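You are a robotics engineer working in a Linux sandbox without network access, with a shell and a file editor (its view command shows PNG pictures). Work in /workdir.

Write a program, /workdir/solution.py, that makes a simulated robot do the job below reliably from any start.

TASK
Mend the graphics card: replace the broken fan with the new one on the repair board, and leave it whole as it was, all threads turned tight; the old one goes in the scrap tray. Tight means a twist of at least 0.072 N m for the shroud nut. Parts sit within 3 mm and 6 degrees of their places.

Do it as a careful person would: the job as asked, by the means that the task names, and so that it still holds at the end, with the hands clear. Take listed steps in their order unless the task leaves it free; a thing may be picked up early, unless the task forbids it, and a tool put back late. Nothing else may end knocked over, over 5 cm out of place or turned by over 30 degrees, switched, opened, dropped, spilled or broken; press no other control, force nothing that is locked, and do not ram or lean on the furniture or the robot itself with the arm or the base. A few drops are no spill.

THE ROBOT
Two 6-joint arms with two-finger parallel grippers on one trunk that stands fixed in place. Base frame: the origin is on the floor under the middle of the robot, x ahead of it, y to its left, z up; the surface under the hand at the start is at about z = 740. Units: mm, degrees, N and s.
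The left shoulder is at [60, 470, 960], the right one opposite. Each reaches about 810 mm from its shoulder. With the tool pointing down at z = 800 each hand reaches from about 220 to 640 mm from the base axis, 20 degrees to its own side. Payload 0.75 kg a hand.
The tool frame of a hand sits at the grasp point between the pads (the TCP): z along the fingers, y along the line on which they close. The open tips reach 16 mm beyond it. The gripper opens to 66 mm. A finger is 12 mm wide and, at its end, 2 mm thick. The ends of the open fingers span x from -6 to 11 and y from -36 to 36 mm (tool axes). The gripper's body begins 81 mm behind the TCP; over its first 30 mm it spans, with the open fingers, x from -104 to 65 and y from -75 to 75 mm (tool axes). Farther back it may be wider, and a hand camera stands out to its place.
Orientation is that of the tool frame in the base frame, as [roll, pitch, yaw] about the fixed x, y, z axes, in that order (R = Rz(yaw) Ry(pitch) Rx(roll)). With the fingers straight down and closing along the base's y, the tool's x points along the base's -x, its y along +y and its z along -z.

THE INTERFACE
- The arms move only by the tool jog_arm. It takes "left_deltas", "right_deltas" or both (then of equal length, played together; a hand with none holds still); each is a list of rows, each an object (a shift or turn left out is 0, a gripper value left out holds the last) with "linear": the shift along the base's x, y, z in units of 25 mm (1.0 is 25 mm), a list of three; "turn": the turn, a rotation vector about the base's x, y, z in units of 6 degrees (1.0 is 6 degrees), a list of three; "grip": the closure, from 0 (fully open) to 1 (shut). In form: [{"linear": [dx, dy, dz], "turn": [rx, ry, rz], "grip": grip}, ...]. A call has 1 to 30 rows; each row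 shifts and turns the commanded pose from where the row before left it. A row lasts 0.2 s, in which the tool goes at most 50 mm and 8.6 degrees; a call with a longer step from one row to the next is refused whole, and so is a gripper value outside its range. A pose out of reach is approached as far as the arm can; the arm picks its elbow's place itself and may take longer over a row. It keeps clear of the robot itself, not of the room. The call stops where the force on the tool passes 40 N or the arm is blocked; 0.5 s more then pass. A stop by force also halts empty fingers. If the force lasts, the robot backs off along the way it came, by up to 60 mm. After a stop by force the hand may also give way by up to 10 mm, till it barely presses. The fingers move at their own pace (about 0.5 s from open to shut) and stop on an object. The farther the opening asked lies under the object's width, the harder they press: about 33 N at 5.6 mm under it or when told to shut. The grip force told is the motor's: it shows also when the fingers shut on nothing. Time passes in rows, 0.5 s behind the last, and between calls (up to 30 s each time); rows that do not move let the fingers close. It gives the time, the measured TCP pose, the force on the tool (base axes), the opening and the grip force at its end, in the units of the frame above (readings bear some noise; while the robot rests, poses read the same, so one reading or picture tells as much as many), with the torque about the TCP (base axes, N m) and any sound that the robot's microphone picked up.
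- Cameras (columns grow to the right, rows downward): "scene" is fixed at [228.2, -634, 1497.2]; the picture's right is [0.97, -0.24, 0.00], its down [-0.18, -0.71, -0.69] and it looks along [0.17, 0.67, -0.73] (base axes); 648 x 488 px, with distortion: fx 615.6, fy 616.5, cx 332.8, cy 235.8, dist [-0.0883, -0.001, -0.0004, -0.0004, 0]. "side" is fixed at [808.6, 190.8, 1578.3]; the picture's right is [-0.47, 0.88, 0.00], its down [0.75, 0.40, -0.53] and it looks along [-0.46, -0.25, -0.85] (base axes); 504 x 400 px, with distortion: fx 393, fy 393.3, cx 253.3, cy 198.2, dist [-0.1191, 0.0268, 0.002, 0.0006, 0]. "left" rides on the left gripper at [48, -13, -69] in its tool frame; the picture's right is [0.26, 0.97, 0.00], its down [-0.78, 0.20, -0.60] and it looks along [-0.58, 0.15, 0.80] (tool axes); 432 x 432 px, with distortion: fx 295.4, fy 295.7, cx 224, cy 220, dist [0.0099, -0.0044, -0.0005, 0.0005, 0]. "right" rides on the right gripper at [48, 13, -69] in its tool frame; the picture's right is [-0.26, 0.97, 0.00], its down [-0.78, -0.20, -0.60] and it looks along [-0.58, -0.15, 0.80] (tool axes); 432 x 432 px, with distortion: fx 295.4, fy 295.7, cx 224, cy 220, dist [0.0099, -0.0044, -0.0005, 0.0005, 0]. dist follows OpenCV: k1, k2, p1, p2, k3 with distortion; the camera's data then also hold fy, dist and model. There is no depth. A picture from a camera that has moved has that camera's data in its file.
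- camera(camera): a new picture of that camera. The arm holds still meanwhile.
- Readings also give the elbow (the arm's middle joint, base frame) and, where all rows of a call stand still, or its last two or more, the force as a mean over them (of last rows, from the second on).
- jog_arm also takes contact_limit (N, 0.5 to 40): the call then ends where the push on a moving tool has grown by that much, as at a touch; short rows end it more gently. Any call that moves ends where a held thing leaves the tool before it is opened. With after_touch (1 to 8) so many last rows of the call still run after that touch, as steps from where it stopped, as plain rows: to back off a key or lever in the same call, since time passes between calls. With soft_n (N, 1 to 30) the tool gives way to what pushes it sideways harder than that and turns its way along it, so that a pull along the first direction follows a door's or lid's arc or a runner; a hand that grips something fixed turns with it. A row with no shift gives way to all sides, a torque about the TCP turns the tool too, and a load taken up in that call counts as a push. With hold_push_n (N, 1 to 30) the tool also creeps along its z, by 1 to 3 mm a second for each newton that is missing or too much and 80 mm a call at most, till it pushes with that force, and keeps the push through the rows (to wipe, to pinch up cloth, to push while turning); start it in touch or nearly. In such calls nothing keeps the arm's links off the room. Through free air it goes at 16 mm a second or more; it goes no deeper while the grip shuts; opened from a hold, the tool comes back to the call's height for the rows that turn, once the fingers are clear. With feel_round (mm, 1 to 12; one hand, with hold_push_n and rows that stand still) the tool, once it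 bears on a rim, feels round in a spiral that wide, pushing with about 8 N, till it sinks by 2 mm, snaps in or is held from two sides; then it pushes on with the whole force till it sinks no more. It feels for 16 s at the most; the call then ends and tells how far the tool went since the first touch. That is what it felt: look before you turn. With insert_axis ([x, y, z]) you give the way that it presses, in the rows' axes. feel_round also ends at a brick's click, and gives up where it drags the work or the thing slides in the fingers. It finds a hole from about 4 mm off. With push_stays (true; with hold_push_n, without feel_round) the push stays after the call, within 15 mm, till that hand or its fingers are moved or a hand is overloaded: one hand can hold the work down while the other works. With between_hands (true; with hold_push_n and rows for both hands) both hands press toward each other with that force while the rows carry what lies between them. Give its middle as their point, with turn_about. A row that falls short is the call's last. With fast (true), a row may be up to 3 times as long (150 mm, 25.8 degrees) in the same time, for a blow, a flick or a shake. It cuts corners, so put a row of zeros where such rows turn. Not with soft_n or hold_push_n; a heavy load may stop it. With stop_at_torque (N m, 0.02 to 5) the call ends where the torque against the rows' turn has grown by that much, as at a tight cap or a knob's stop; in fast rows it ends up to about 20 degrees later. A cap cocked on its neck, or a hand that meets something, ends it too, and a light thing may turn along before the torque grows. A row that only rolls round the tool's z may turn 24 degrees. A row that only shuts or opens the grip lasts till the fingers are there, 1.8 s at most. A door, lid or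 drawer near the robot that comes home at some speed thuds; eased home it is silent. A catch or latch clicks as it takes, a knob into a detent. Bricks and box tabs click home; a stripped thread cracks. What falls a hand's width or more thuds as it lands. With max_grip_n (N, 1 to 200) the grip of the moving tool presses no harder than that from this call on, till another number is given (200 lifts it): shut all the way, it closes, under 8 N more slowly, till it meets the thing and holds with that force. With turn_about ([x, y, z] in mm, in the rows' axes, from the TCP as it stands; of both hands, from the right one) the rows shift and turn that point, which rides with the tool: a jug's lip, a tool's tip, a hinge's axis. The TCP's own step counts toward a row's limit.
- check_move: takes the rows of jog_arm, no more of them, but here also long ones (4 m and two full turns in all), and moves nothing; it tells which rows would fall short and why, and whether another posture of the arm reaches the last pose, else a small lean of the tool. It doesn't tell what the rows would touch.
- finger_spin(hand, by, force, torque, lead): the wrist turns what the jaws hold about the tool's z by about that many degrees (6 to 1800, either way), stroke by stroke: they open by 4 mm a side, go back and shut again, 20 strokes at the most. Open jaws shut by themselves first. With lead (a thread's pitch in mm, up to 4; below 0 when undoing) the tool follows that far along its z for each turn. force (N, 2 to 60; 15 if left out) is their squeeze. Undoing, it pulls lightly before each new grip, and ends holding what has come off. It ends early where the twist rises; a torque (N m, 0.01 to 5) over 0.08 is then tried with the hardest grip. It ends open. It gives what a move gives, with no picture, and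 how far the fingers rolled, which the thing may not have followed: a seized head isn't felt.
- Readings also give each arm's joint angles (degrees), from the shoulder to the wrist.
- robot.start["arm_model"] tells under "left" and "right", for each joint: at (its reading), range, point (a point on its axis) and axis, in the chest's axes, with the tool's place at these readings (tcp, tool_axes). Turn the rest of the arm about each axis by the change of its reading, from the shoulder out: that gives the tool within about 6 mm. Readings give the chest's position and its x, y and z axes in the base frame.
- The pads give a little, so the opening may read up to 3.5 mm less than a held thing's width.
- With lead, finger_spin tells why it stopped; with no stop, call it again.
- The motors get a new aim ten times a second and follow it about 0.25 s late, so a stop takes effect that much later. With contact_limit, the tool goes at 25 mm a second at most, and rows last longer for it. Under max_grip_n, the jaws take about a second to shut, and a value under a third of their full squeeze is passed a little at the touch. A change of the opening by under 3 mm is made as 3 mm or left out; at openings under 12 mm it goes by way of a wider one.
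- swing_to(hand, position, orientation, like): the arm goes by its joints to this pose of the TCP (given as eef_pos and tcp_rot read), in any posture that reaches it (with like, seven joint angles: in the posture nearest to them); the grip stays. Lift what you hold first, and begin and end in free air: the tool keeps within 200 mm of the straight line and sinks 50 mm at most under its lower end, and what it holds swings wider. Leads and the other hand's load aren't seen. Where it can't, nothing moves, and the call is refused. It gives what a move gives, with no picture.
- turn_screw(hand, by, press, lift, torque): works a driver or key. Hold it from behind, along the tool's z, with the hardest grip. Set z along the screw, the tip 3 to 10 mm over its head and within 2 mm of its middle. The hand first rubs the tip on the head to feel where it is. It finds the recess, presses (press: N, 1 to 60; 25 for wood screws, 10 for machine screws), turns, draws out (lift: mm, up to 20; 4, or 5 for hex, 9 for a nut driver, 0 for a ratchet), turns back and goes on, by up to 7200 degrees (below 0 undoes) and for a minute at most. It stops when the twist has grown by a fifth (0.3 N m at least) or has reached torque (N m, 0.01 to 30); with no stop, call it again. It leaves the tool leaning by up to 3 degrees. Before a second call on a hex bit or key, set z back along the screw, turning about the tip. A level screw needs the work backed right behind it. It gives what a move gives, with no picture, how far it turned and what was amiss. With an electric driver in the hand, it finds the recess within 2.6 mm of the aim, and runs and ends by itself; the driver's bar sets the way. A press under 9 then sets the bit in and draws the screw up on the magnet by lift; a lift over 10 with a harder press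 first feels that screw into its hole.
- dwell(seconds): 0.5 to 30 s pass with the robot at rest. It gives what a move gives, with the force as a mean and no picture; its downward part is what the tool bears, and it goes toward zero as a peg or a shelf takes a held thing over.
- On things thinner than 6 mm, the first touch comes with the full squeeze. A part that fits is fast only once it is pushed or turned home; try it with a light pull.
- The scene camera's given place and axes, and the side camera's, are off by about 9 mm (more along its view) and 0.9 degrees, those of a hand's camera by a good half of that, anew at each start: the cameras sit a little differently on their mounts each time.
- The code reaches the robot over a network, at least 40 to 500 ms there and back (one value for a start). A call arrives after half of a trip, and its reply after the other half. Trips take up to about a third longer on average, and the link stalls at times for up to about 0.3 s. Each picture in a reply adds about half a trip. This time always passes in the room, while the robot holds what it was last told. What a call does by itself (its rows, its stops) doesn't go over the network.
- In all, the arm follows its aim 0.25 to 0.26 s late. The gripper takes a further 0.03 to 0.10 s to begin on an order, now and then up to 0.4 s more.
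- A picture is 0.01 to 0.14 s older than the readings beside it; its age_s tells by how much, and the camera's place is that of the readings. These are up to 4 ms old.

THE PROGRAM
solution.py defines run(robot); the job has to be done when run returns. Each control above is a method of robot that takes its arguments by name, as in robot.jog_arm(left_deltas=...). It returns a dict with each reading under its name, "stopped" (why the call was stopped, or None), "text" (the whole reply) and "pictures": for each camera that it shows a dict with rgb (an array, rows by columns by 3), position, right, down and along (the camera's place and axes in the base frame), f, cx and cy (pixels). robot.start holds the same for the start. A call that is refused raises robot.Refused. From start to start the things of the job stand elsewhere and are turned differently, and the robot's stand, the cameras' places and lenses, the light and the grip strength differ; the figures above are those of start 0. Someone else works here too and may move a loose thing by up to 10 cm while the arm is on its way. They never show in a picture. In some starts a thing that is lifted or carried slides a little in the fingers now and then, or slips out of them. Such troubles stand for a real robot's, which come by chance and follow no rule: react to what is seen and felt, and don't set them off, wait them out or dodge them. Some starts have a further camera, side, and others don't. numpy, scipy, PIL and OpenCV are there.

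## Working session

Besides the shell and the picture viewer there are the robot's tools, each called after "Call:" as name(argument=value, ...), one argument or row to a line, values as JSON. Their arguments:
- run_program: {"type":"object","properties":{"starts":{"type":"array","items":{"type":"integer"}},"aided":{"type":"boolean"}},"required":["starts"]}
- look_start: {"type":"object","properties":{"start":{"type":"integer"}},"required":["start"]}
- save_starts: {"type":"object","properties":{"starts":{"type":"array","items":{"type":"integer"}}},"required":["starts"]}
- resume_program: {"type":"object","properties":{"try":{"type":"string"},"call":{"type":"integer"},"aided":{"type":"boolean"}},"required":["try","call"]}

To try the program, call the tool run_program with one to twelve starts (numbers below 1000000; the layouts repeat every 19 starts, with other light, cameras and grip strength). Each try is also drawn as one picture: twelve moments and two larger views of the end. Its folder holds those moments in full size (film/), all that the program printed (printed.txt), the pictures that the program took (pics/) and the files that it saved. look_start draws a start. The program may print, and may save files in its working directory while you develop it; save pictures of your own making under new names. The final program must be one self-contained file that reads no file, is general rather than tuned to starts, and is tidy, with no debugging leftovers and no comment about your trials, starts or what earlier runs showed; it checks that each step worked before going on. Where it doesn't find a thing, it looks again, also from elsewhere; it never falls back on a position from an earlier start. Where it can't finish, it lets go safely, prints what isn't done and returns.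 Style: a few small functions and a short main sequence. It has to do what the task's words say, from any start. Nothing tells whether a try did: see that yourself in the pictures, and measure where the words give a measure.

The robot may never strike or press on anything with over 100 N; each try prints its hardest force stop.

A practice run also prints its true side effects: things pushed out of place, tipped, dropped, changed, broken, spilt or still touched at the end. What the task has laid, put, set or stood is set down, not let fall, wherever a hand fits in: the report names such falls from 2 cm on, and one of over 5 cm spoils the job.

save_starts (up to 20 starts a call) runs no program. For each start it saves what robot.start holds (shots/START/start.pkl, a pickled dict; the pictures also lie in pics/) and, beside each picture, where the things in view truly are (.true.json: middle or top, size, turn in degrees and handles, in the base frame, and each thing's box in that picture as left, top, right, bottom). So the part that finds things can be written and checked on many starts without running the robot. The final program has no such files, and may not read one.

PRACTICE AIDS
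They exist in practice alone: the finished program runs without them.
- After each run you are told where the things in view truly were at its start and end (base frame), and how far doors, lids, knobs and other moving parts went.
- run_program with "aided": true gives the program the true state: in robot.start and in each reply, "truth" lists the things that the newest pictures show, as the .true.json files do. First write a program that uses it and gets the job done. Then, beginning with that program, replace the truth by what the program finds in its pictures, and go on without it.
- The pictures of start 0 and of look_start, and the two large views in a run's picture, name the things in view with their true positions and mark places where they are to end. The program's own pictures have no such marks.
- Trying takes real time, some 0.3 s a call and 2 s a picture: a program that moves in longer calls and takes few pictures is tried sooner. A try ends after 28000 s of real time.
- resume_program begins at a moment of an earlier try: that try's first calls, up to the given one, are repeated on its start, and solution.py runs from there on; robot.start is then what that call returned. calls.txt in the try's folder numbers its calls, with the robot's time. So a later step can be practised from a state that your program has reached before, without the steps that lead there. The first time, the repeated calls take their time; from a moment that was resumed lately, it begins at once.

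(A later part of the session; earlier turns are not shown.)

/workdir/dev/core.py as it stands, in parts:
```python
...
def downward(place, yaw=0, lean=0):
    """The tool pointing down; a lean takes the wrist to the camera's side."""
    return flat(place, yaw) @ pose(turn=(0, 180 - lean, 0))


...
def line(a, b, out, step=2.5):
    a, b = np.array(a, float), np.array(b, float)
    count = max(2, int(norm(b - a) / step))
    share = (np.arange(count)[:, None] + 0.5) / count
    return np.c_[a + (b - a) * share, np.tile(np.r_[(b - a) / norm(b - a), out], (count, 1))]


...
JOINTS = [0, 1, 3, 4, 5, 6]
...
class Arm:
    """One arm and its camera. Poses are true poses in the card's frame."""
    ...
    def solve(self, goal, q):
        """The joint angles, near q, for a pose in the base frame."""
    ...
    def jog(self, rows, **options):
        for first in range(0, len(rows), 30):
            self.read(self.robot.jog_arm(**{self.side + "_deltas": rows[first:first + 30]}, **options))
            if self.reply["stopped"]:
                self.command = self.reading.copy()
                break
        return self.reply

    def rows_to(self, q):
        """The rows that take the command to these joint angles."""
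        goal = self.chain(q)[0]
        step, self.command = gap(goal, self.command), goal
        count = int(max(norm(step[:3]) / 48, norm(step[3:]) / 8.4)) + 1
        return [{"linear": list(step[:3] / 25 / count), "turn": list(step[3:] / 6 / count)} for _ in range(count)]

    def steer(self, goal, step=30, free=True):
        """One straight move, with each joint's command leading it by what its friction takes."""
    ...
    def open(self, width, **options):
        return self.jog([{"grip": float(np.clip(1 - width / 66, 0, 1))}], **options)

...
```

```bash
cd /workdir && head -84 runs/006_start9/printed.txt | cut -c1-150
```

```text
zero dq [ 0.02  0.09 -0.1  -0.    0.01 -0.08] lead [ 0.22 -0.97  0.4  -0.33 -1.07  0.15] [53.2, 32.3, 0.0, 84.6, 0.5, 65.0, -37.1] [341.3, 91.2, 846.1
zero dq [0. 0. 0. 0. 0. 0.] lead [ 0.22 -0.97  0.4  -0.33 -1.07  0.15] [53.2, 32.3, 0.0, 84.6, 0.5, 65.0, -37.1] [341.3, 91.2, 846.1] 5.3
zero dq [0. 0. 0. 0. 0. 0.] lead [ 0.22 -0.97  0.4  -0.33 -1.07  0.15] [53.2, 32.3, 0.0, 84.6, 0.5, 65.0, -37.1] [341.3, 91.2, 846.1] 6.3
zero dq [0. 0. 0. 0. 0. 0.] lead [ 0.22 -0.97  0.4  -0.33 -1.07  0.15] [53.2, 32.3, 0.0, 84.6, 0.5, 65.0, -37.1] [341.3, 91.2, 846.1] 7.2
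grip dq [-0.02 -0.    0.02  0.02 -0.38 -0.14] lead [ 0.24 -0.97  0.38 -0.35 -0.69  0.28] [53.2, 32.3, 0.0, 84.6, 0.5, 64.6, -37.3] [342.1, 90.3, 846.0
grip dq [0. 0. 0. 0. 0. 0.] lead [ 0.24 -0.97  0.38 -0.35 -0.69  0.28] [53.2, 32.3, 0.0, 84.6, 0.5, 64.6, -37.3] [342.1, 90.3, 846.0] 9.8
grip dq [0. 0. 0. 0. 0. 0.] lead [ 0.24 -0.97  0.38 -0.35 -0.69  0.28] [53.2, 32.3, 0.0, 84.6, 0.5, 64.6, -37.3] [342.1, 90.3, 846.0] 11.0
grip dq [0. 0. 0. 0. 0. 0.] lead [ 0.24 -0.97  0.38 -0.35 -0.69  0.28] [53.2, 32.3, 0.0, 84.6, 0.5, 64.6, -37.3] [342.1, 90.3, 846.0] 12.2
zero dq [0. 0. 0. 0. 0. 0.] lead [ 0.24 -0.97  0.38 -0.35 -0.69  0.28] [53.2, 32.3, 0.0, 84.6, 0.5, 64.6, -37.3] [342.1, 90.3, 846.0] 13.1
zero dq [0. 0. 0. 0. 0. 0.] lead [ 0.24 -0.97  0.38 -0.35 -0.69  0.28] [53.2, 32.3, 0.0, 84.6, 0.5, 64.6, -37.3] [342.1, 90.3, 846.0] 14.1
zero dq [0. 0. 0. 0. 0. 0.] lead [ 0.24 -0.97  0.38 -0.35 -0.69  0.28] [53.2, 32.3, 0.0, 84.6, 0.5, 64.6, -37.3] [342.1, 90.3, 846.0] 15.1
tinyturn dq [0. 0. 0. 0. 0. 0.] lead [ 0.24 -0.97  0.38 -0.35 -0.69  0.28] [53.2, 32.3, 0.0, 84.6, 0.5, 64.6, -37.3] [342.1, 90.3, 846.0] 16.1
tinyturn dq [0. 0. 0. 0. 0. 0.] lead [ 0.24 -0.97  0.38 -0.35 -0.69  0.28] [53.2, 32.3, 0.0, 84.6, 0.5, 64.6, -37.3] [342.1, 90.3, 846.0] 17.1
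tinyturn dq [0. 0. 0. 0. 0. 0.] lead [ 0.24 -0.97  0.38 -0.35 -0.69  0.28] [53.2, 32.3, 0.0, 84.6, 0.5, 64.6, -37.3] [342.1, 90.3, 846.0] 18.1
tinyturn dq [0. 0. 0. 0. 0. 0.] lead [ 0.24 -0.97  0.38 -0.35 -0.69  0.28] [53.2, 32.3, 0.0, 84.6, 0.5, 64.6, -37.3] [342.1, 90.3, 846.0] 19.1
tinyturn dq [0. 0. 0. 0. 0. 0.] lead [ 0.24 -0.97  0.38 -0.35 -0.69  0.28] [53.2, 32.3, 0.0, 84.6, 0.5, 64.6, -37.3] [342.1, 90.3, 846.0] 20.1
tinyturn dq [0. 0. 0. 0. 0. 0.] lead [ 0.24 -0.97  0.38 -0.35 -0.69  0.28] [53.2, 32.3, 0.0, 84.6, 0.5, 64.6, -37.3] [342.1, 90.3, 846.0] 21.1
tinylin dq [0. 0. 0. 0. 0. 0.] lead [ 0.24 -0.97  0.38 -0.35 -0.69  0.28] [53.2, 32.3, 0.0, 84.6, 0.5, 64.6, -37.3] [342.1, 90.3, 846.0] 22.0
tinylin dq [0. 0. 0. 0. 0. 0.] lead [ 0.24 -0.97  0.38 -0.35 -0.69  0.28] [53.2, 32.3, 0.0, 84.6, 0.5, 64.6, -37.3] [342.1, 90.3, 846.0] 23.0
tinylin dq [0. 0. 0. 0. 0. 0.] lead [ 0.24 -0.97  0.38 -0.35 -0.69  0.28] [53.2, 32.3, 0.0, 84.6, 0.5, 64.6, -37.3] [342.1, 90.3, 846.0] 24.0
tinylin dq [0. 0. 0. 0. 0. 0.] lead [ 0.24 -0.97  0.38 -0.35 -0.69  0.28] [53.2, 32.3, 0.0, 84.6, 0.5, 64.6, -37.3] [342.1, 90.3, 846.0] 25.0
tinylin dq [0. 0. 0. 0. 0. 0.] lead [ 0.24 -0.97  0.38 -0.35 -0.69  0.28] [53.2, 32.3, 0.0, 84.6, 0.5, 64.6, -37.3] [342.1, 90.3, 846.0] 25.9
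tinylin dq [0. 0. 0. 0. 0. 0.] lead [ 0.24 -0.97  0.38 -0.35 -0.69  0.28] [53.2, 32.3, 0.0, 84.6, 0.5, 64.6, -37.3] [342.1, 90.3, 846.0] 26.9
j5 +1 dq [0. 0. 0. 0. 0. 0.] lead [ 0.24 -0.97  0.38 -0.35 -0.69  0.43] [53.2, 32.3, 0.0, 84.6, 0.5, 64.6, -37.3] [342.1, 90.3, 846.0] 27.9
j5 +1 dq [0. 0. 0. 0. 0. 0.] lead [ 0.24 -0.97  0.38 -0.35 -0.69  0.58] [53.2, 32.3, 0.0, 84.6, 0.5, 64.6, -37.3] [342.1, 90.3, 846.0] 28.8
j5 +1 dq [0. 0. 0. 0. 0. 0.] lead [ 0.24 -0.97  0.38 -0.35 -0.69  0.73] [53.2, 32.3, 0.0, 84.6, 0.5, 64.6, -37.3] [342.1, 90.3, 846.0] 29.8
j5 +1 dq [-0.   -0.    0.    0.01 -0.    0.39] lead [ 0.25 -0.96  0.38 -0.36 -0.69  0.49] [53.2, 32.3, 0.0, 84.6, 0.5, 64.6, -36.8] [342.1, 90.3, 846.
j5 +1 dq [0. 0. 0. 0. 0. 0.] lead [ 0.25 -0.96  0.38 -0.36 -0.69  0.64] [53.2, 32.3, 0.0, 84.6, 0.5, 64.6, -36.8] [342.1, 90.3, 846.0] 31.8
j5 +1 dq [ 0.03 -0.04  0.06 -0.09 -0.09  0.07] lead [ 0.21 -0.93  0.32 -0.27 -0.6   0.72] [53.2, 32.3, 0.0, 84.6, 0.5, 64.6, -36.8] [342.1, 90.3, 846.
j5 +1 dq [-0.   -0.    0.    0.01 -0.    0.29] lead [ 0.22 -0.93  0.31 -0.28 -0.6   0.58] [53.2, 32.3, 0.0, 84.6, 0.5, 64.6, -36.5] [342.1, 90.3, 846.
j5 +1 dq [0. 0. 0. 0. 0. 0.] lead [ 0.22 -0.93  0.31 -0.28 -0.6   0.73] [53.2, 32.3, 0.0, 84.6, 0.5, 64.6, -36.5] [342.1, 90.3, 846.0] 34.8
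j5 -1 dq [0. 0. 0. 0. 0. 0.] lead [ 0.22 -0.93  0.31 -0.28 -0.6   0.58] [53.2, 32.3, 0.0, 84.6, 0.5, 64.6, -36.5] [342.1, 90.3, 846.0] 35.7
j5 -1 dq [0. 0. 0. 0. 0. 0.] lead [ 0.22 -0.93  0.31 -0.28 -0.6   0.43] [53.2, 32.3, 0.0, 84.6, 0.5, 64.6, -36.5] [342.1, 90.3, 846.0] 36.7
j5 -1 dq [0. 0. 0. 0. 0. 0.] lead [ 0.22 -0.93  0.31 -0.28 -0.6   0.28] [53.2, 32.3, 0.0, 84.6, 0.5, 64.6, -36.5] [342.1, 90.3, 846.0] 37.6
j5 -1 dq [ 0.   0.  -0.  -0.   0.  -0.1] lead [ 0.21 -0.93  0.31 -0.28 -0.6   0.23] [53.2, 32.3, 0.0, 84.6, 0.5, 64.6, -36.6] [342.1, 90.3, 846.0] 38.
j5 -1 dq [-0.03  0.04 -0.07  0.08  0.09 -0.27] lead [ 0.25 -0.96  0.38 -0.36 -0.69  0.34] [53.2, 32.3, 0.0, 84.6, 0.5, 64.6, -36.9] [342.1, 90.3, 846.
j5 -1 dq [ 0.03 -0.04  0.06 -0.09 -0.09  0.07] lead [ 0.21 -0.93  0.32 -0.27 -0.6   0.12] [53.2, 32.3, 0.0, 84.6, 0.5, 64.6, -36.9] [342.1, 90.3, 846.
j5 -1 dq [-0.03  0.04 -0.07  0.08  0.09 -0.46] lead [ 0.24 -0.97  0.38 -0.35 -0.69  0.43] [53.2, 32.3, 0.0, 84.6, 0.5, 64.6, -37.2] [342.1, 90.3, 846.
j5 -1 dq [0. 0. 0. 0. 0. 0.] lead [ 0.24 -0.97  0.38 -0.35 -0.69  0.28] [53.2, 32.3, 0.0, 84.6, 0.5, 64.6, -37.2] [342.1, 90.3, 846.0] 42.5
j0 +1 dq [ 0.03 -0.01  0.02 -0.09 -0.07  0.07] lead [ 0.29 -0.95  0.36 -0.26 -0.62  0.22] [53.2, 32.3, 0.0, 84.6, 0.5, 64.6, -37.2] [342.2, 90.2, 846.
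j0 +1 dq [0. 0. 0. 0. 0. 0.] lead [ 0.37 -0.95  0.36 -0.26 -0.62  0.22] [53.2, 32.3, 0.0, 84.6, 0.5, 64.6, -37.2] [342.2, 90.2, 846.0] 44.5
j0 +1 dq [ 0.14 -0.04  0.02 -0.    0.01 -0.06] lead [ 0.31 -0.92  0.34 -0.26 -0.64  0.27] [53.3, 32.3, 0.0, 84.6, 0.5, 64.6, -37.3] [341.2, 89.6, 846.
j0 +1 dq [ 0.01  0.01 -0.02  0.    0.01  0.01] lead [ 0.38 -0.93  0.36 -0.26 -0.65  0.27] [53.3, 32.3, 0.0, 84.6, 0.5, 64.6, -37.3] [341.2, 89.5, 846.
j0 +1 dq [ 0. -0.  0. -0. -0.  0.] lead [ 0.46 -0.93  0.36 -0.26 -0.65  0.27] [53.3, 32.3, 0.0, 84.6, 0.5, 64.5, -37.3] [341.2, 89.5, 846.2] 47.5
j0 +1 dq [ 0.1  -0.    0.02  0.07 -0.1  -0.03] lead [ 0.44 -0.93  0.34 -0.33 -0.55  0.3 ] [53.5, 32.3, 0.0, 84.6, 0.5, 64.5, -37.3] [340.5, 88.7, 846.
j0 +1 dq [ 0.04  0.01  0.02 -0.03 -0.17 -0.16] lead [ 0.49 -0.94  0.33 -0.3  -0.38  0.45] [53.5, 32.3, 0.0, 84.6, 0.5, 64.3, -37.5] [340.6, 88.2, 845.
j0 +1 dq [ 0.04  0.02  0.08  0.02  0.04 -0.07] lead [ 0.53 -0.96  0.25 -0.32 -0.42  0.52] [53.6, 32.3, 0.0, 84.7, 0.5, 64.3, -37.5] [339.9, 88.5, 845.
j0 +1 dq [ 0.13  0.01  0.03  0.   -0.04  0.03] lead [ 0.48 -0.97  0.22 -0.32 -0.39  0.49] [53.7, 32.3, 0.0, 84.7, 0.5, 64.3, -37.5] [339.0, 87.9, 845.
j0 +1 dq [ 0.01  0.01 -0.03  0.    0.01  0.01] lead [ 0.55 -0.98  0.24 -0.32 -0.4   0.48] [53.7, 32.3, 0.0, 84.7, 0.5, 64.3, -37.5] [339.0, 87.8, 845.
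j0 -1 dq [0. 0. 0. 0. 0. 0.] lead [ 0.47 -0.98  0.24 -0.32 -0.4   0.48] [53.7, 32.3, 0.0, 84.7, 0.5, 64.3, -37.5] [339.0, 87.8, 845.2] 53.5
j0 -1 dq [-0.01 -0.01  0.03 -0.   -0.01 -0.01] lead [ 0.4  -0.97  0.22 -0.32 -0.39  0.49] [53.7, 32.3, 0.0, 84.7, 0.5, 64.3, -37.5] [339.0, 87.9, 845.
j0 -1 dq [0. 0. 0. 0. 0. 0.] lead [ 0.32 -0.97  0.22 -0.32 -0.39  0.49] [53.7, 32.3, 0.0, 84.7, 0.5, 64.3, -37.5] [339.0, 87.9, 845.2] 55.5
j0 -1 dq [0. 0. 0. 0. 0. 0.] lead [ 0.24 -0.97  0.22 -0.32 -0.39  0.49] [53.7, 32.3, 0.0, 84.7, 0.5, 64.3, -37.5] [339.0, 87.9, 845.2] 56.5
j0 -1 dq [ 0.   0.  -0.  -0.   0.  -0.1] lead [ 0.16 -0.97  0.22 -0.32 -0.39  0.59] [53.7, 32.3, 0.0, 84.7, 0.5, 64.3, -37.6] [339.0, 87.9, 845.2] 57.
j0 -1 dq [0. 0. 0. 0. 0. 0.] lead [ 0.08 -0.97  0.22 -0.32 -0.39  0.59] [53.7, 32.3, 0.0, 84.7, 0.5, 64.3, -37.6] [339.0, 87.9, 845.2] 58.5
j0 -1 dq [-0.03  0.01 -0.01 -0.    0.01 -0.03] lead [ 0.02 -0.97  0.23 -0.32 -0.39  0.61] [53.7, 32.3, 0.0, 84.7, 0.5, 64.3, -37.5] [339.2, 88.0, 845.
j0 -1 dq [-0.17 -0.01 -0.01  0.    0.01  0.03] lead [ 0.11 -0.97  0.24 -0.32 -0.41  0.58] [53.5, 32.3, 0.0, 84.7, 0.5, 64.3, -37.5] [340.3, 88.8, 845.
j0 -1 dq [0. 0. 0. 0. 0. 0.] lead [ 0.03 -0.97  0.24 -0.32 -0.41  0.58] [53.5, 32.3, 0.0, 84.7, 0.5, 64.3, -37.5] [340.3, 88.8, 845.3] 61.5
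j0 -1 dq [-0.03  0.    0.02 -0.   -0.02 -0.03] lead [-0.02 -0.97  0.22 -0.32 -0.39  0.61] [53.5, 32.3, 0.0, 84.8, 0.5, 64.3, -37.5] [340.5, 89.0, 845.
j4 +1 dq [-0.05 -0.   -0.03  0.    0.04  0.05] lead [ 0.03 -0.96  0.26 -0.32 -0.28  0.57] [53.4, 32.3, 0.0, 84.8, 0.5, 64.3, -37.5] [340.9, 89.2, 845.
j4 +1 dq [-0.07 -0.05  0.17 -0.07 -0.05  0.06] lead [ 0.11 -0.91  0.08 -0.25 -0.08  0.51] [53.3, 32.3, 0.0, 84.8, 0.5, 64.3, -37.6] [341.1, 90.3, 845.
j4 +1 dq [-0.06 -0.02  0.07  0.01  0.59 -0.15] lead [ 0.16 -0.9   0.01 -0.26 -0.52  0.66] [53.3, 32.3, 0.0, 84.9, 0.4, 64.9, -37.6] [340.0, 92.5, 844.
j4 +1 dq [-0.  -0.   0.   0.  -0.   0.1] lead [ 0.17 -0.9   0.01 -0.27 -0.37  0.56] [53.3, 32.3, 0.0, 84.9, 0.4, 64.9, -37.5] [340.0, 92.5, 844.9] 66.
j4 +1 dq [ 0.03  0.02 -0.04 -0.07  0.1   0.06] lead [ 0.14 -0.92  0.05 -0.2  -0.32  0.5 ] [53.3, 32.3, 0.0, 84.9, 0.4, 65.0, -37.5] [339.9, 92.6, 844.
j4 +1 dq [0. 0. 0. 0. 0. 0.] lead [ 0.14 -0.92  0.05 -0.2  -0.17  0.5 ] [53.3, 32.3, 0.0, 84.9, 0.4, 65.0, -37.5] [339.9, 92.6, 844.9] 68.4
j4 +1 dq [-0.    0.03 -0.02  0.15  0.47 -0.06] lead [ 0.14 -0.95  0.07 -0.35 -0.48  0.56] [53.3, 32.3, 0.0, 84.9, 0.5, 65.5, -37.5] [338.6, 93.6, 844.
j4 +1 dq [0. 0. 0. 0. 0. 0.] lead [ 0.14 -0.95  0.07 -0.35 -0.33  0.56] [53.3, 32.3, 0.0, 84.9, 0.5, 65.5, -37.5] [338.6, 93.6, 844.8] 70.3
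j4 -1 dq [0. 0. 0. 0. 0. 0.] lead [ 0.14 -0.95  0.07 -0.35 -0.48  0.56] [53.3, 32.3, 0.0, 84.9, 0.5, 65.5, -37.5] [338.6, 93.6, 844.8] 71.3
j4 -1 dq [ 0.01  0.   -0.01 -0.02 -0.14  0.01] lead [ 0.13 -0.95  0.08 -0.33 -0.5   0.55] [53.3, 32.3, 0.0, 84.9, 0.5, 65.4, -37.5] [338.9, 93.2, 844.
j4 -1 dq [0. 0. 0. 0. 0. 0.] lead [ 0.13 -0.95  0.08 -0.33 -0.65  0.55] [53.3, 32.3, 0.0, 84.9, 0.5, 65.4, -37.5] [338.9, 93.2, 844.8] 73.3
j4 -1 dq [0. 0. 0. 0. 0. 0.] lead [ 0.13 -0.95  0.08 -0.33 -0.8   0.55] [53.3, 32.3, 0.0, 84.9, 0.5, 65.4, -37.5] [338.9, 93.2, 844.8] 74.3
j4 -1 dq [0. 0. 0. 0. 0. 0.] lead [ 0.13 -0.95  0.08 -0.33 -0.95  0.55] [53.3, 32.3, 0.0, 84.9, 0.5, 65.4, -37.5] [338.9, 93.2, 844.8] 75.4
j4 -1 dq [-0.01 -0.   -0.15 -0.02  0.01  0.  ] lead [ 0.14 -0.95  0.23 -0.31 -1.11  0.55] [53.3, 32.3, 0.0, 84.7, 0.5, 65.3, -37.5] [339.5, 92.6, 845.
j4 -1 dq [ 0.   -0.05  0.01  0.03 -0.32 -0.01] lead [ 0.14 -0.9   0.22 -0.33 -0.94  0.56] [53.3, 32.3, 0.0, 84.7, 0.5, 65.0, -37.5] [340.1, 91.6, 845.
j4 -1 dq [-0.02 -0.02  0.05 -0.04 -0.31  0.09] lead [ 0.15 -0.88  0.17 -0.3  -0.78  0.47] [53.3, 32.3, 0.0, 84.7, 0.5, 64.7, -37.5] [340.8, 91.1, 845.
j2 +1 dq [ 0.01  0.08  0.05  0.07 -0.21 -0.02] lead [ 0.14 -0.96  0.31 -0.37 -0.57  0.49] [53.3, 32.3, 0.0, 84.9, 0.5, 64.5, -37.5] [340.7, 90.7, 844.
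j2 +1 dq [-0.01  0.03  0.41  0.   -0.43 -0.01] lead [ 0.15 -0.98  0.11 -0.37 -0.14  0.5 ] [53.3, 32.3, 0.0, 85.3, 0.5, 64.1, -37.5] [340.2, 91.5, 842.
j2 +1 dq [-0.05 -0.03  0.19 -0.08  0.42 -0.1 ] lead [ 0.2  -0.96  0.12 -0.29 -0.55  0.6 ] [53.3, 32.3, 0.0, 85.5, 0.4, 64.5, -37.5] [339.2, 93.9, 842.
j2 +1 dq [0. 0. 0. 0. 0. 0.] lead [ 0.2  -0.96  0.32 -0.29 -0.55  0.6 ] [53.3, 32.3, 0.0, 85.5, 0.4, 64.5, -37.5] [339.2, 93.9, 842.1] 82.3
j2 +1 dq [0. 0. 0. 0. 0. 0.] lead [ 0.2  -0.96  0.52 -0.29 -0.55  0.6 ] [53.3, 32.3, 0.0, 85.5, 0.4, 64.5, -37.5] [339.2, 93.9, 842.1] 83.3
j2 +1 dq [ 0.06 -0.    0.51 -0.04 -0.29  0.18] lead [ 0.14 -0.96  0.21 -0.25 -0.26  0.43] [53.3, 32.3, 0.0, 85.9, 0.4, 64.2, -37.5] [337.7, 95.3, 839.
j2 +1 dq [-0.01  0.02  0.03  0.12  0.3  -0.16] lead [ 0.15 -0.97  0.38 -0.37 -0.56  0.58] [53.3, 32.3, 0.0, 86.0, 0.5, 64.5, -37.6] [336.7, 96.1, 839.
j2 +1 dq [-0.01  0.02 -0.01 -0.01 -0.   -0.11] lead [ 0.15 -0.99  0.59 -0.37 -0.56  0.69] [53.3, 32.3, 0.0, 86.0, 0.5, 64.5, -37.6] [336.8, 96.1, 839.
j2 -1 dq [-0.  0. -0.  0.  0. -0.] lead [ 0.15 -0.99  0.39 -0.37 -0.56  0.69] [53.3, 32.3, 0.0, 86.0, 0.5, 64.5, -37.7] [336.8, 96.1, 839.5] 87.5
```

```bash
cd /workdir && cat > dev/exp2.py <<'E'

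def run(robot):
    C=np.array([343,22,748.])
    A=Arm(robot,'left',np.r_[-C,0])
    A.command=downward(A.reading[:3,3]+(0,0,6))
    A.steer(downward((0,69,110),-90))
    def j(rows,tag):
        q0=A.q.copy(); r=A.jog(rows)
        print(tag,'dq',A.q-q0,'lead',A.solve(A.command,A.q)-A.q,r['left_joint angles'],r['left_eef_pos'])
    qc=A.solve(A.command,A.q); e=np.eye(6)[5]
    for name,wig in (('V1',[1.5]),('V3',[2,-2,2])):
      for joint,step,n in ((2,0.2,8),(4,0.12,8),(0,0.08,8)):
        for s in (1,-1):
            for i in range(n):
                qc[joint]+=s*step; j(sum([A.rows_to(qc+e*w) for w in wig+[0]],[]),name+' j%d %+d'%(joint,s))
E
cat dev/core.py dev/exp2.py dev/dbg.py > solution.py
```

```text
(no output)
```

Call:
run_program(
  starts=[9],
  aided=true,
)

```text
start 9: the program ran to its end; ended at 138 s after 97 calls; force stops 0; side effects: none; picture: runs/007_start9/film.png
truly, at the start (base frame, mm): fan shroud middle [343.0, 22.0, 783.0], turned -90.0 degrees; fan middle [365.0, 238.0, 754.0], turned -73.0 degrees; fan middle [343.0, -9.0, 780.0], turned -90.0 degrees; shroud nut middle [343.0, 91.0, 799.0], turned -90.0 degrees; shroud nut middle [343.0, -47.0, 799.0], turned -90.0 degrees; broken fan middle [343.0, 53.0, 780.0], turned -90.0 degrees; scrap tray top [403.0, -213.0, 752.0], turned -90.0 degrees; scrap tray middle [403.0, -213.0, 760.0], turned -90.0 degrees; graphics card middle [339.0, 23.0, 777.0], turned -90.0 degrees; repair board middle [363.0, 22.0, 752.0], turned -90.0 degrees; graphics card leaflet middle [687.0, 28.0, 873.0], turned -81.0 degrees
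truly, at the end (base frame, mm): fan shroud middle [343.0, 22.0, 783.0], turned -90.0 degrees; fan middle [365.0, 238.0, 754.0], turned -73.0 degrees; fan middle [343.0, -9.0, 780.0], turned -90.0 degrees; shroud nut middle [343.0, 91.0, 799.0], turned -90.0 degrees; shroud nut middle [343.0, -47.0, 799.0], turned -90.0 degrees; broken fan middle [343.0, 53.0, 780.0], turned -90.0 degrees; scrap tray top [403.0, -213.0, 752.0], turned -90.0 degrees; graphics card middle [339.0, 23.0, 777.0], turned -90.0 degrees; repair board middle [363.0, 22.0, 752.0], turned -90.0 degrees; scrap tray middle [403.0, -213.0, 760.0], turned -90.0 degrees; graphics card leaflet middle [687.0, 28.0, 873.0], turned -81.0 degrees
0.4, 846.3]
V3 j0 +1 dq [ 0.  0. -0. -0.  0.  0.] lead [ 0.25 -0.92  0.36 -0.19 -0.74  0.24] [53.2, 32.3, 0.0, 84.5, 0.4, 64.7, -37.2] [341.9, 90.4, 846.3]
V3 j0 +1 dq [ 0.    0.   -0.   -0.01  0.   -0.2 ] lead [ 0.33 -0.92  0.36 -0.19 -0.74  0.44] [53.2, 32.3, 0.0, 84.5, 0.4, 64.7, -37.4] [341.9, 90.4, 846.3]
V3 j0 +1 dq [-0.   -0.    0.    0.01 -0.    0.2 ] lead [ 0.41 -0.92  0.36 -0.19 -0.74  0.24] [53.2, 32.3, 0.0, 84.5, 0.4, 64.7, -37.2] [341.9, 90.4, 846.3]
V3 j0 +1 dq [ 0.02  0.   -0.01 -0.    0.   -0.08] lead [ 0.47 -0.92  0.37 -0.19 -0.74  0.32] [53.3, 32.3, 0.0, 84.5, 0.4, 64.7, -37.3] [341.8, 90.3, 846.3]
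V3 j0 +1 dq [ 0.09  0.01  0.02 -0.   -0.03 -0.01] lead [ 0.46 -0.93  0.35 -0.19 -0.71  0.34] [53.4, 32.3, 0.0, 84.5, 0.4, 64.7, -37.3] [341.2, 89.9, 846.1]
V3 j0 +1 dq [ 0.07  0.01 -0.03  0.    0.01  0.07] lead [ 0.48 -0.95  0.37 -0.19 -0.72  0.27] [53.4, 32.3, 0.0, 84.5, 0.4, 64.7, -37.3] [340.8, 89.5, 846.1]
V3 j0 +1 dq [ 0.    0.   -0.   -0.01  0.   -0.29] lead [ 0.55 -0.95  0.37 -0.18 -0.72  0.56] [53.4, 32.3, 0.0, 84.5, 0.4, 64.7, -37.6] [340.8, 89.5, 846.1]
V3 j0 +1 dq [ 0.13 -0.   -0.04  0.01  0.04  0.22] lead [ 0.51 -0.94  0.41 -0.19 -0.76  0.34] [53.5, 32.4, 0.0, 84.5, 0.4, 64.7, -37.3] [340.0, 88.8, 846.3]
V3 j0 -1 dq [0. 0. 0. 0. 0. 0.] lead [ 0.43 -0.94  0.41 -0.19 -0.76  0.34] [53.5, 32.4, 0.0, 84.5, 0.4, 64.7, -37.3] [340.0, 88.8, 846.3]
V3 j0 -1 dq [-0. -0.  0.  0. -0. -0.] lead [ 0.35 -0.94  0.41 -0.19 -0.76  0.34] [53.5, 32.3, 0.0, 84.5, 0.4, 64.7, -37.3] [340.0, 88.8, 846.3]
V3 j0 -1 dq [-0.  -0.   0.   0.  -0.   0.1] lead [ 0.27 -0.94  0.41 -0.19 -0.76  0.24] [53.5, 32.3, 0.0, 84.5, 0.4, 64.7, -37.3] [340.0, 88.8, 846.3]
V3 j0 -1 dq [-0.1  -0.06  0.07 -0.01 -0.01 -0.29] lead [ 0.29 -0.88  0.34 -0.18 -0.75  0.53] [53.4, 32.3, 0.0, 84.5, 0.4, 64.7, -37.6] [340.5, 89.5, 846.5]
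V3 j0 -1 dq [-0.   -0.    0.    0.01 -0.    0.2 ] lead [ 0.21 -0.88  0.34 -0.19 -0.75  0.34] [53.4, 32.3, 0.0, 84.5, 0.4, 64.7, -37.4] [340.5, 89.5, 846.5]
V3 j0 -1 dq [-0.  -0.   0.   0.  -0.   0.1] lead [ 0.13 -0.88  0.34 -0.19 -0.75  0.24] [53.4, 32.3, 0.0, 84.5, 0.4, 64.7, -37.2] [340.5, 89.5, 846.5]
V3 j0 -1 dq [-0.13  0.11 -0.16 -0.    0.05 -0.13] lead [ 0.18 -0.99  0.5  -0.19 -0.8   0.37] [53.3, 32.3, 0.0, 84.5, 0.4, 64.6, -37.3] [341.7, 89.7, 846.3]
V3 j0 -1 dq [-0.09 -0.1   0.16 -0.02 -0.2   0.02] lead [ 0.18 -0.89  0.34 -0.17 -0.6   0.35] [53.2, 32.3, 0.0, 84.5, 0.4, 64.6, -37.3] [342.3, 90.2, 846.4]
real 80.52367448806763 cpu 0.5708582299999999
```

```bash
cd /workdir && head -80 runs/007_start9/printed.txt | cut -c1-92
```

```text
V1 j2 +1 dq [-0.02  0.22 -0.06  0.   -0.15  0.08] lead [ 0.31 -0.75  0.25 -0.27 -0.51  0.02]
V1 j2 +1 dq [ 0.16 -0.07  0.08 -0.01 -0.01 -0.24] lead [ 0.15 -0.68  0.36 -0.26 -0.49  0.26]
V1 j2 +1 dq [ 0.03  0.07 -0.03  0.02  0.11 -0.18] lead [ 0.13 -0.75  0.59 -0.28 -0.6   0.44]
V1 j2 +1 dq [-0.03  0.03 -0.04 -0.06  0.08  0.19] lead [ 0.16 -0.78  0.83 -0.22 -0.68  0.24]
V1 j2 +1 dq [ 0.02  0.04  0.3  -0.03  0.02 -0.07] lead [ 0.14 -0.82  0.73 -0.19 -0.7   0.31]
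V1 j2 +1 dq [ 0.01 -0.07  0.45  0.04 -0.1  -0.1 ] lead [ 0.13 -0.75  0.47 -0.23 -0.59  0.41]
V1 j2 +1 dq [-0.02  0.04 -0.07 -0.03  0.1   0.79] lead [ 0.15 -0.79  0.74 -0.2  -0.7  -0.39]
V1 j2 +1 dq [ 0.01 -0.03  0.36  0.01 -0.05 -0.79] lead [ 0.14 -0.76  0.58 -0.2  -0.65  0.41]
V1 j2 -1 dq [ 0.01 -0.02  0.04 -0.15 -0.14  0.57] lead [ 0.14 -0.74  0.34 -0.05 -0.51 -0.17]
V1 j2 -1 dq [-0.01  0.03 -0.06 -0.01  0.03 -0.11] lead [ 0.15 -0.77  0.2  -0.05 -0.54 -0.06]
V1 j2 -1 dq [-0.    0.01 -0.11 -0.    0.1  -0.  ] lead [ 0.15 -0.79  0.11 -0.05 -0.63 -0.06]
V1 j2 -1 dq [-0.01 -0.02 -0.27 -0.02  0.15  0.09] lead [ 0.16 -0.77  0.18 -0.03 -0.78 -0.15]
V1 j2 -1 dq [-0.    0.02 -0.15  0.04 -0.09 -0.12] lead [ 0.16 -0.79  0.13 -0.07 -0.7  -0.03]
V1 j2 -1 dq [ 0.02 -0.01 -0.22 -0.01  0.09  0.23] lead [ 0.14 -0.78  0.16 -0.05 -0.79 -0.25]
V1 j2 -1 dq [-0.02 -0.02 -0.05  0.01 -0.3  -0.23] lead [ 0.16 -0.76  0.   -0.07 -0.49 -0.02]
V1 j2 -1 dq [ 0.04 -0.02 -0.14 -0.09  0.1  -0.12] lead [ 0.13 -0.74 -0.06  0.03 -0.59  0.1 ]
V1 j4 +1 dq [-0.01  0.   -0.16  0.07  0.07 -0.04] lead [ 0.14 -0.74  0.09 -0.04 -0.54  0.14]
V1 j4 +1 dq [ 0.   0.  -0.  -0.   0.  -0.1] lead [ 0.14 -0.74  0.09 -0.04 -0.42  0.24] [53.3
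V1 j4 +1 dq [-0.    0.02 -0.06  0.13  0.37 -0.15] lead [ 0.14 -0.77  0.15 -0.16 -0.68  0.39]
V1 j4 +1 dq [-0.03 -0.02  0.05  0.07 -0.11 -0.06] lead [ 0.17 -0.75  0.1  -0.23 -0.44  0.45]
V1 j4 +1 dq [ 0.01 -0.01  0.02 -0.01 -0.15  0.41] lead [ 0.16 -0.74  0.09 -0.22 -0.18  0.04]
V1 j4 +1 dq [-0.    0.04 -0.07  0.01  0.17 -0.2 ] lead [ 0.16 -0.78  0.15 -0.24 -0.22  0.24]
V1 j4 +1 dq [-0.01  0.16 -0.23  0.    0.57  0.1 ] lead [ 0.17 -0.94  0.39 -0.24 -0.67  0.14]
V1 j4 +1 dq [ 0.   0.  -0.  -0.   0.  -0.1] lead [ 0.17 -0.94  0.39 -0.23 -0.56  0.24] [53.3
V1 j4 -1 dq [0. 0. 0. 0. 0. 0.] lead [ 0.17 -0.94  0.39 -0.23 -0.68  0.24] [53.3, 32.3, 0.0,
V1 j4 -1 dq [ 0.   0.  -0.  -0.   0.  -0.1] lead [ 0.16 -0.94  0.39 -0.23 -0.8   0.34] [53.3
V1 j4 -1 dq [ 0.03 -0.04  0.07 -0.07 -0.09  0.36] lead [ 0.14 -0.9   0.32 -0.16 -0.83 -0.02]
V1 j4 -1 dq [ 0.01  0.03 -0.05 -0.03 -0.11 -0.28] lead [ 0.13 -0.93  0.37 -0.12 -0.83  0.26]
V1 j4 -1 dq [ 0.01  0.03 -0.06  0.04 -0.19 -0.11] lead [ 0.11 -0.96  0.43 -0.16 -0.76  0.37]
V1 j4 -1 dq [-0.03 -0.03  0.04  0.08 -0.1   0.23] lead [ 0.15 -0.94  0.39 -0.24 -0.78  0.14]
V1 j4 -1 dq [ 0.   0.  -0.  -0.   0.  -0.1] lead [ 0.15 -0.94  0.39 -0.24 -0.9   0.23] [53.3
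V1 j4 -1 dq [ 0.01  0.03  0.01 -0.07 -0.45 -0.27] lead [ 0.13 -0.96  0.38 -0.16 -0.57  0.5 ]
V1 j0 +1 dq [-0.   -0.    0.    0.01 -0.    0.2 ] lead [ 0.22 -0.96  0.38 -0.17 -0.57  0.3 ]
V1 j0 +1 dq [-0.   -0.    0.    0.01 -0.    0.2 ] lead [ 0.3  -0.96  0.38 -0.18 -0.57  0.11]
V1 j0 +1 dq [ 0.11 -0.03  0.05 -0.   -0.02 -0.09] lead [ 0.27 -0.93  0.33 -0.17 -0.55  0.2 ]
V1 j0 +1 dq [-0.  -0.   0.   0.  -0.   0.1] lead [ 0.35 -0.93  0.33 -0.18 -0.55  0.1 ] [53.4
V1 j0 +1 dq [ 0.08  0.   -0.01  0.    0.    0.08] lead [ 0.36 -0.94  0.34 -0.18 -0.55  0.02]
V1 j0 +1 dq [-0.    0.04 -0.09 -0.01  0.06 -0.3 ] lead [ 0.44 -0.98  0.43 -0.17 -0.61  0.32]
V1 j0 +1 dq [ 0.14  0.   -0.01  0.    0.    0.13] lead [ 0.38 -0.98  0.44 -0.17 -0.61  0.19]
V1 j0 +1 dq [ 0.05 -0.03  0.23  0.01 -0.06 -0.26] lead [ 0.41 -0.95  0.21 -0.19 -0.55  0.44]
V1 j0 -1 dq [ 0.03  0.    0.03 -0.08 -0.1   0.36] lead [ 0.3  -0.96  0.18 -0.11 -0.45  0.08]
V1 j0 -1 dq [-0.04 -0.05  0.07  0.08  0.04 -0.28] lead [ 0.26 -0.91  0.12 -0.19 -0.5   0.36]
V1 j0 -1 dq [ 0.04  0.05 -0.03 -0.04  0.21  0.16] lead [ 0.15 -0.96  0.15 -0.15 -0.7   0.2 ]
V1 j0 -1 dq [-0.03 -0.04  0.06  0.05 -0.25  0.05] lead [ 0.1  -0.92  0.08 -0.2  -0.46  0.15]
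V1 j0 -1 dq [-0.08 -0.05  0.04  0.    0.    0.12] lead [ 0.09 -0.87  0.04 -0.2  -0.46  0.03]
V1 j0 -1 dq [-0.08 -0.    0.01 -0.   -0.   -0.08] lead [ 0.09 -0.87  0.04 -0.2  -0.46  0.11]
V1 j0 -1 dq [-0.06  0.07 -0.11 -0.    0.04 -0.15] lead [ 0.07 -0.94  0.14 -0.19 -0.5   0.26]
V1 j0 -1 dq [-0.11  0.01 -0.02 -0.    0.01 -0.01] lead [ 0.1  -0.95  0.16 -0.19 -0.51  0.28]
V3 j2 +1 dq [ 0.01  0.01 -0.02  0.    0.01  0.01] lead [ 0.09 -0.96  0.39 -0.19 -0.52  0.27]
V3 j2 +1 dq [-0.01  0.01 -0.02  0.01  0.15 -0.32] lead [ 0.11 -0.98  0.61 -0.2  -0.66  0.59]
V3 j2 +1 dq [-0.01  0.02  0.03 -0.05  0.03  0.51] lead [ 0.12 -0.99  0.77 -0.15 -0.69  0.07]
V3 j2 +1 dq [ 0.02 -0.1   0.7   0.04 -0.32 -0.1 ] lead [ 0.1  -0.89  0.27 -0.2  -0.37  0.17]
V3 j2 +1 dq [ 0.01  0.04 -0.05 -0.04  0.23  0.13] lead [ 0.09 -0.94  0.52 -0.16 -0.59  0.04]
V3 j2 +1 dq [-0.03  0.02  0.32  0.03 -0.06 -0.24] lead [ 0.13 -0.96  0.4  -0.19 -0.53  0.28]
V3 j2 +1 dq [-0.01  0.04  0.14  0.03 -0.05  0.09] lead [ 0.13 -1.    0.46 -0.22 -0.49  0.2 ]
V3 j2 +1 dq [-0.02 -0.09  0.22 -0.17 -0.11 -0.14] lead [ 0.15 -0.91  0.43 -0.05 -0.37  0.34]
V3 j2 -1 dq [ 0.01 -0.01  0.02  0.01 -0.01  0.2 ] lead [ 0.14 -0.9   0.22 -0.06 -0.36  0.14]
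V3 j2 -1 dq [-0.01  0.01 -0.02  0.01  0.01  0.18] lead [ 0.16 -0.91  0.03 -0.07 -0.37 -0.04]
V3 j2 -1 dq [-0.02  0.03 -0.14  0.02  0.25 -0.02] lead [ 0.17 -0.95 -0.02 -0.09 -0.62 -0.02]
V3 j2 -1 dq [ 0.   -0.03 -0.22  0.12 -0.05  0.14] lead [ 0.17 -0.92 -0.   -0.21 -0.57 -0.16]
V3 j2 -1 dq [ 0.03  0.01 -0.18 -0.06 -0.11 -0.25] lead [ 0.14 -0.93 -0.02 -0.15 -0.46  0.09]
V3 j2 -1 dq [-0.04 -0.01 -0.48  0.03  0.27 -0.26] lead [ 0.18 -0.92  0.26 -0.19 -0.73  0.34]
V3 j2 -1 dq [ 0.01  0.05 -0.19 -0.04 -0.15  0.22] lead [ 0.16 -0.97  0.24 -0.15 -0.58  0.12]
V3 j2 -1 dq [-0.01 -0.   -0.06  0.01  0.2  -0.21] lead [ 0.17 -0.97  0.1  -0.17 -0.79  0.33]
V3 j4 +1 dq [ 0.01  0.03 -0.11  0.    0.08  0.11] lead [ 0.16 -0.99  0.21 -0.17 -0.75  0.22]
V3 j4 +1 dq [-0.03 -0.04 -0.13  0.01  0.18  0.27] lead [ 0.19 -0.95  0.34 -0.18 -0.81 -0.05]
V3 j4 +1 dq [ 0.   0.  -0.  -0.   0.  -0.1] lead [ 0.19 -0.95  0.35 -0.18 -0.69  0.04] [53.3
V3 j4 +1 dq [ 0.03 -0.01 -0.01  0.03 -0.2  -0.39] lead [ 0.16 -0.94  0.35 -0.21 -0.37  0.44]
V3 j4 +1 dq [-0.01  0.05 -0.05  0.04  0.27 -0.02] lead [ 0.17 -0.99  0.4  -0.25 -0.52  0.46]
V3 j4 +1 dq [-0.   -0.04  0.07  0.03  0.11  0.29] lead [ 0.17 -0.96  0.33 -0.28 -0.51  0.17]
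V3 j4 +1 dq [ 0.01 -0.01  0.01 -0.1  -0.06 -0.15] lead [ 0.16 -0.95  0.32 -0.19 -0.33  0.32]
V3 j4 +1 dq [-0.03 -0.   -0.04  0.08  0.6  -0.06] lead [ 0.2  -0.95  0.36 -0.27 -0.81  0.38]
V3 j4 -1 dq [ 0.01  0.05 -0.04 -0.03 -0.3   0.22] lead [ 0.19 -1.    0.4  -0.24 -0.63  0.16]
V3 j4 -1 dq [ 0.   0.  -0.  -0.   0.  -0.1] lead [ 0.19 -1.    0.4  -0.23 -0.75  0.26] [53.2
V3 j4 -1 dq [-0.   -0.01  0.02 -0.01 -0.01 -0.2 ] lead [ 0.19 -0.98  0.38 -0.22 -0.87  0.46]
V3 j4 -1 dq [-0.04 -0.04  0.01  0.03 -0.34  0.14] lead [ 0.23 -0.95  0.37 -0.25 -0.65  0.32]
V3 j4 -1 dq [-0.  -0.   0.   0.  -0.   0.1] lead [ 0.23 -0.95  0.37 -0.26 -0.77  0.23] [53.2
V3 j4 -1 dq [ 0.03  0.03 -0.05 -0.08 -0.04  0.17] lead [ 0.2  -0.97  0.41 -0.18 -0.85  0.06]
V3 j4 -1 dq [ 0.05 -0.03  0.07 -0.03 -0.18 -0.14] lead [ 0.15 -0.94  0.34 -0.15 -0.79  0.2 ]
V3 j4 -1 dq [-0.02 -0.03 -0.02  0.04 -0.17 -0.05] lead [ 0.17 -0.92  0.36 -0.19 -0.74  0.24]
```

```bash
cd /workdir && cat > dev/exp2.py <<'E'

def run(robot):
    C=np.array([343,22,748.])
    A=Arm(robot,'left',np.r_[-C,0])
    A.command=downward(A.reading[:3,3]+(0,0,6))
    A.steer(downward((0,69,130),-90))
    q0=A.solve(A.command,A.q); qc=q0.copy(); rng=np.random.default_rng(1); out=[]
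    for n,count in ((1,110),(4,50)):
        for i in range(count):
            new=q0+rng.uniform(-1,1,6)*[0.6,1.8,1.1,0.9,0.9,0.9]
            before=np.array(A.reply['left_joint angles'])[JOINTS]; qb=A.q.copy()
            A.jog(sum([A.rows_to(qc+(new-qc)*k/n) for k in range(1,n+1)],[])); qc=new
            out.append((n,qc,before,np.array(A.reply['left_joint angles'])[JOINTS],qb,A.q.copy(),A.reply['left_ft_force'],A.reply['left_wrist_torque']))
    pickle.dump(out,open('fr.pkl','wb'))
E
cat dev/core.py dev/exp2.py dev/dbg.py > solution.py
```

```text
(no output)
```

Call:
run_program(
  starts=[9],
  aided=true,
)

```text
start 9: the program ran to its end; ended at 192 s after 161 calls; force stops 0; side effects: none; picture: runs/008_start9/film.png
truly, at the start (base frame, mm): fan shroud middle [343.0, 22.0, 783.0], turned -90.0 degrees; fan middle [365.0, 238.0, 754.0], turned -73.0 degrees; fan middle [343.0, -9.0, 780.0], turned -90.0 degrees; shroud nut middle [343.0, 91.0, 799.0], turned -90.0 degrees; shroud nut middle [343.0, -47.0, 799.0], turned -90.0 degrees; broken fan middle [343.0, 53.0, 780.0], turned -90.0 degrees; scrap tray top [403.0, -213.0, 752.0], turned -90.0 degrees; scrap tray middle [403.0, -213.0, 760.0], turned -90.0 degrees; graphics card middle [339.0, 23.0, 777.0], turned -90.0 degrees; repair board middle [363.0, 22.0, 752.0], turned -90.0 degrees; graphics card leaflet middle [687.0, 28.0, 873.0], turned -81.0 degrees
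truly, at the end (base frame, mm): fan shroud middle [343.0, 22.0, 783.0], turned -90.0 degrees; fan middle [365.0, 238.0, 754.0], turned -73.0 degrees; fan middle [343.0, -9.0, 780.0], turned -90.0 degrees; shroud nut middle [343.0, 91.0, 799.0], turned -90.0 degrees; shroud nut middle [343.0, -47.0, 799.0], turned -90.0 degrees; broken fan middle [343.0, 53.0, 780.0], turned -90.0 degrees; scrap tray top [403.0, -213.0, 752.0], turned -90.0 degrees; graphics card middle [339.0, 23.0, 777.0], turned -90.0 degrees; repair board middle [363.0, 22.0, 752.0], turned -90.0 degrees; scrap tray middle [403.0, -213.0, 760.0], turned -90.0 degrees; graphics card leaflet middle [687.0, 28.0, 873.0], turned -81.0 degrees
real 124.24600577354431 cpu 0.6292066099999999
```

```bash
cd /workdir && cat > dev/plot.py <<'E'
import numpy as np, cv2
def scatter(series,title='',size=(440,380),xl=None,yl=None,lines=False):
    W,H=size; im=np.full((H,W,3),255,np.uint8)
    X=np.concatenate([s[0] for s in series]);Y=np.concatenate([s[1] for s in series])
    xl=xl or (X.min(),X.max()+1e-9);yl=yl or (Y.min(),Y.max()+1e-9)
    f=lambda x,y:(int(40+(x-xl[0])/(xl[1]-xl[0])*(W-50)),int(H-25-(y-yl[0])/(yl[1]-yl[0])*(H-45)))
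    def ticks(l):
        st=10**np.floor(np.log10((l[1]-l[0])/2.5)); st*=[1,2,5][int((l[1]-l[0])/st>9)+int((l[1]-l[0])/st>17)]
        return np.arange(np.ceil(l[0]/st),l[1]/st+1e-9)*st
    for t in ticks(xl): cv2.line(im,f(t,yl[0]),f(t,yl[1]),(220,220,220)); cv2.putText(im,'%g'%round(t,4),(f(t,0)[0]-10,H-8),0,0.35,(0,0,0))
    for t in ticks(yl): cv2.line(im,f(xl[0],t),f(xl[1],t),(220,220,220)); cv2.putText(im,'%g'%round(t,4),(2,f(0,t)[1]+4),0,0.35,(0,0,0))
    for (x,y),c in zip(series,[(200,0,0),(0,0,220),(0,150,0),(0,150,200),(150,0,150),(0,0,0)]):
        P=[f(a,b) for a,b in zip(x,y)]
        for p in P: cv2.circle(im,p,2,c,-1)
        if lines: cv2.polylines(im,[np.array(P)],False,c)
    cv2.putText(im,title,(50,14),0,0.5,(0,0,0)); return im
def grid(ims,cols,out='/workdir/a.png'):
    ims=list(ims)+[np.full_like(ims[0],255)]*(-len(ims)%cols)
    cv2.imwrite(out,np.vstack([np.hstack(ims[i:i+cols]) for i in range(0,len(ims),cols)]))
E
python3 - <<'E'
import sys; sys.path.insert(0,'/workdir/dev')
from plot import *
import pickle
o=pickle.load(open('/workdir/runs/008_start9/fr.pkl','rb'))
n,qc,b,a,qb,qa=[np.array([x[i] for x in o]) for i in range(6)]
print((qa-a).mean(0),(qa-a).std(0))
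grid([scatter([((qc-b)[n==k,j],(qc-a)[n==k,j]) for k in (1,4)],'joint %d: lead after vs before'%j) for j in range(6)],3)
E
```

```text
[-0.00697642 -0.03313303  0.03530026  0.00285373 -0.01360067 -0.00018978] [0.03487799 0.04024517 0.0590842  0.03981863 0.05744801 0.04960274]
```

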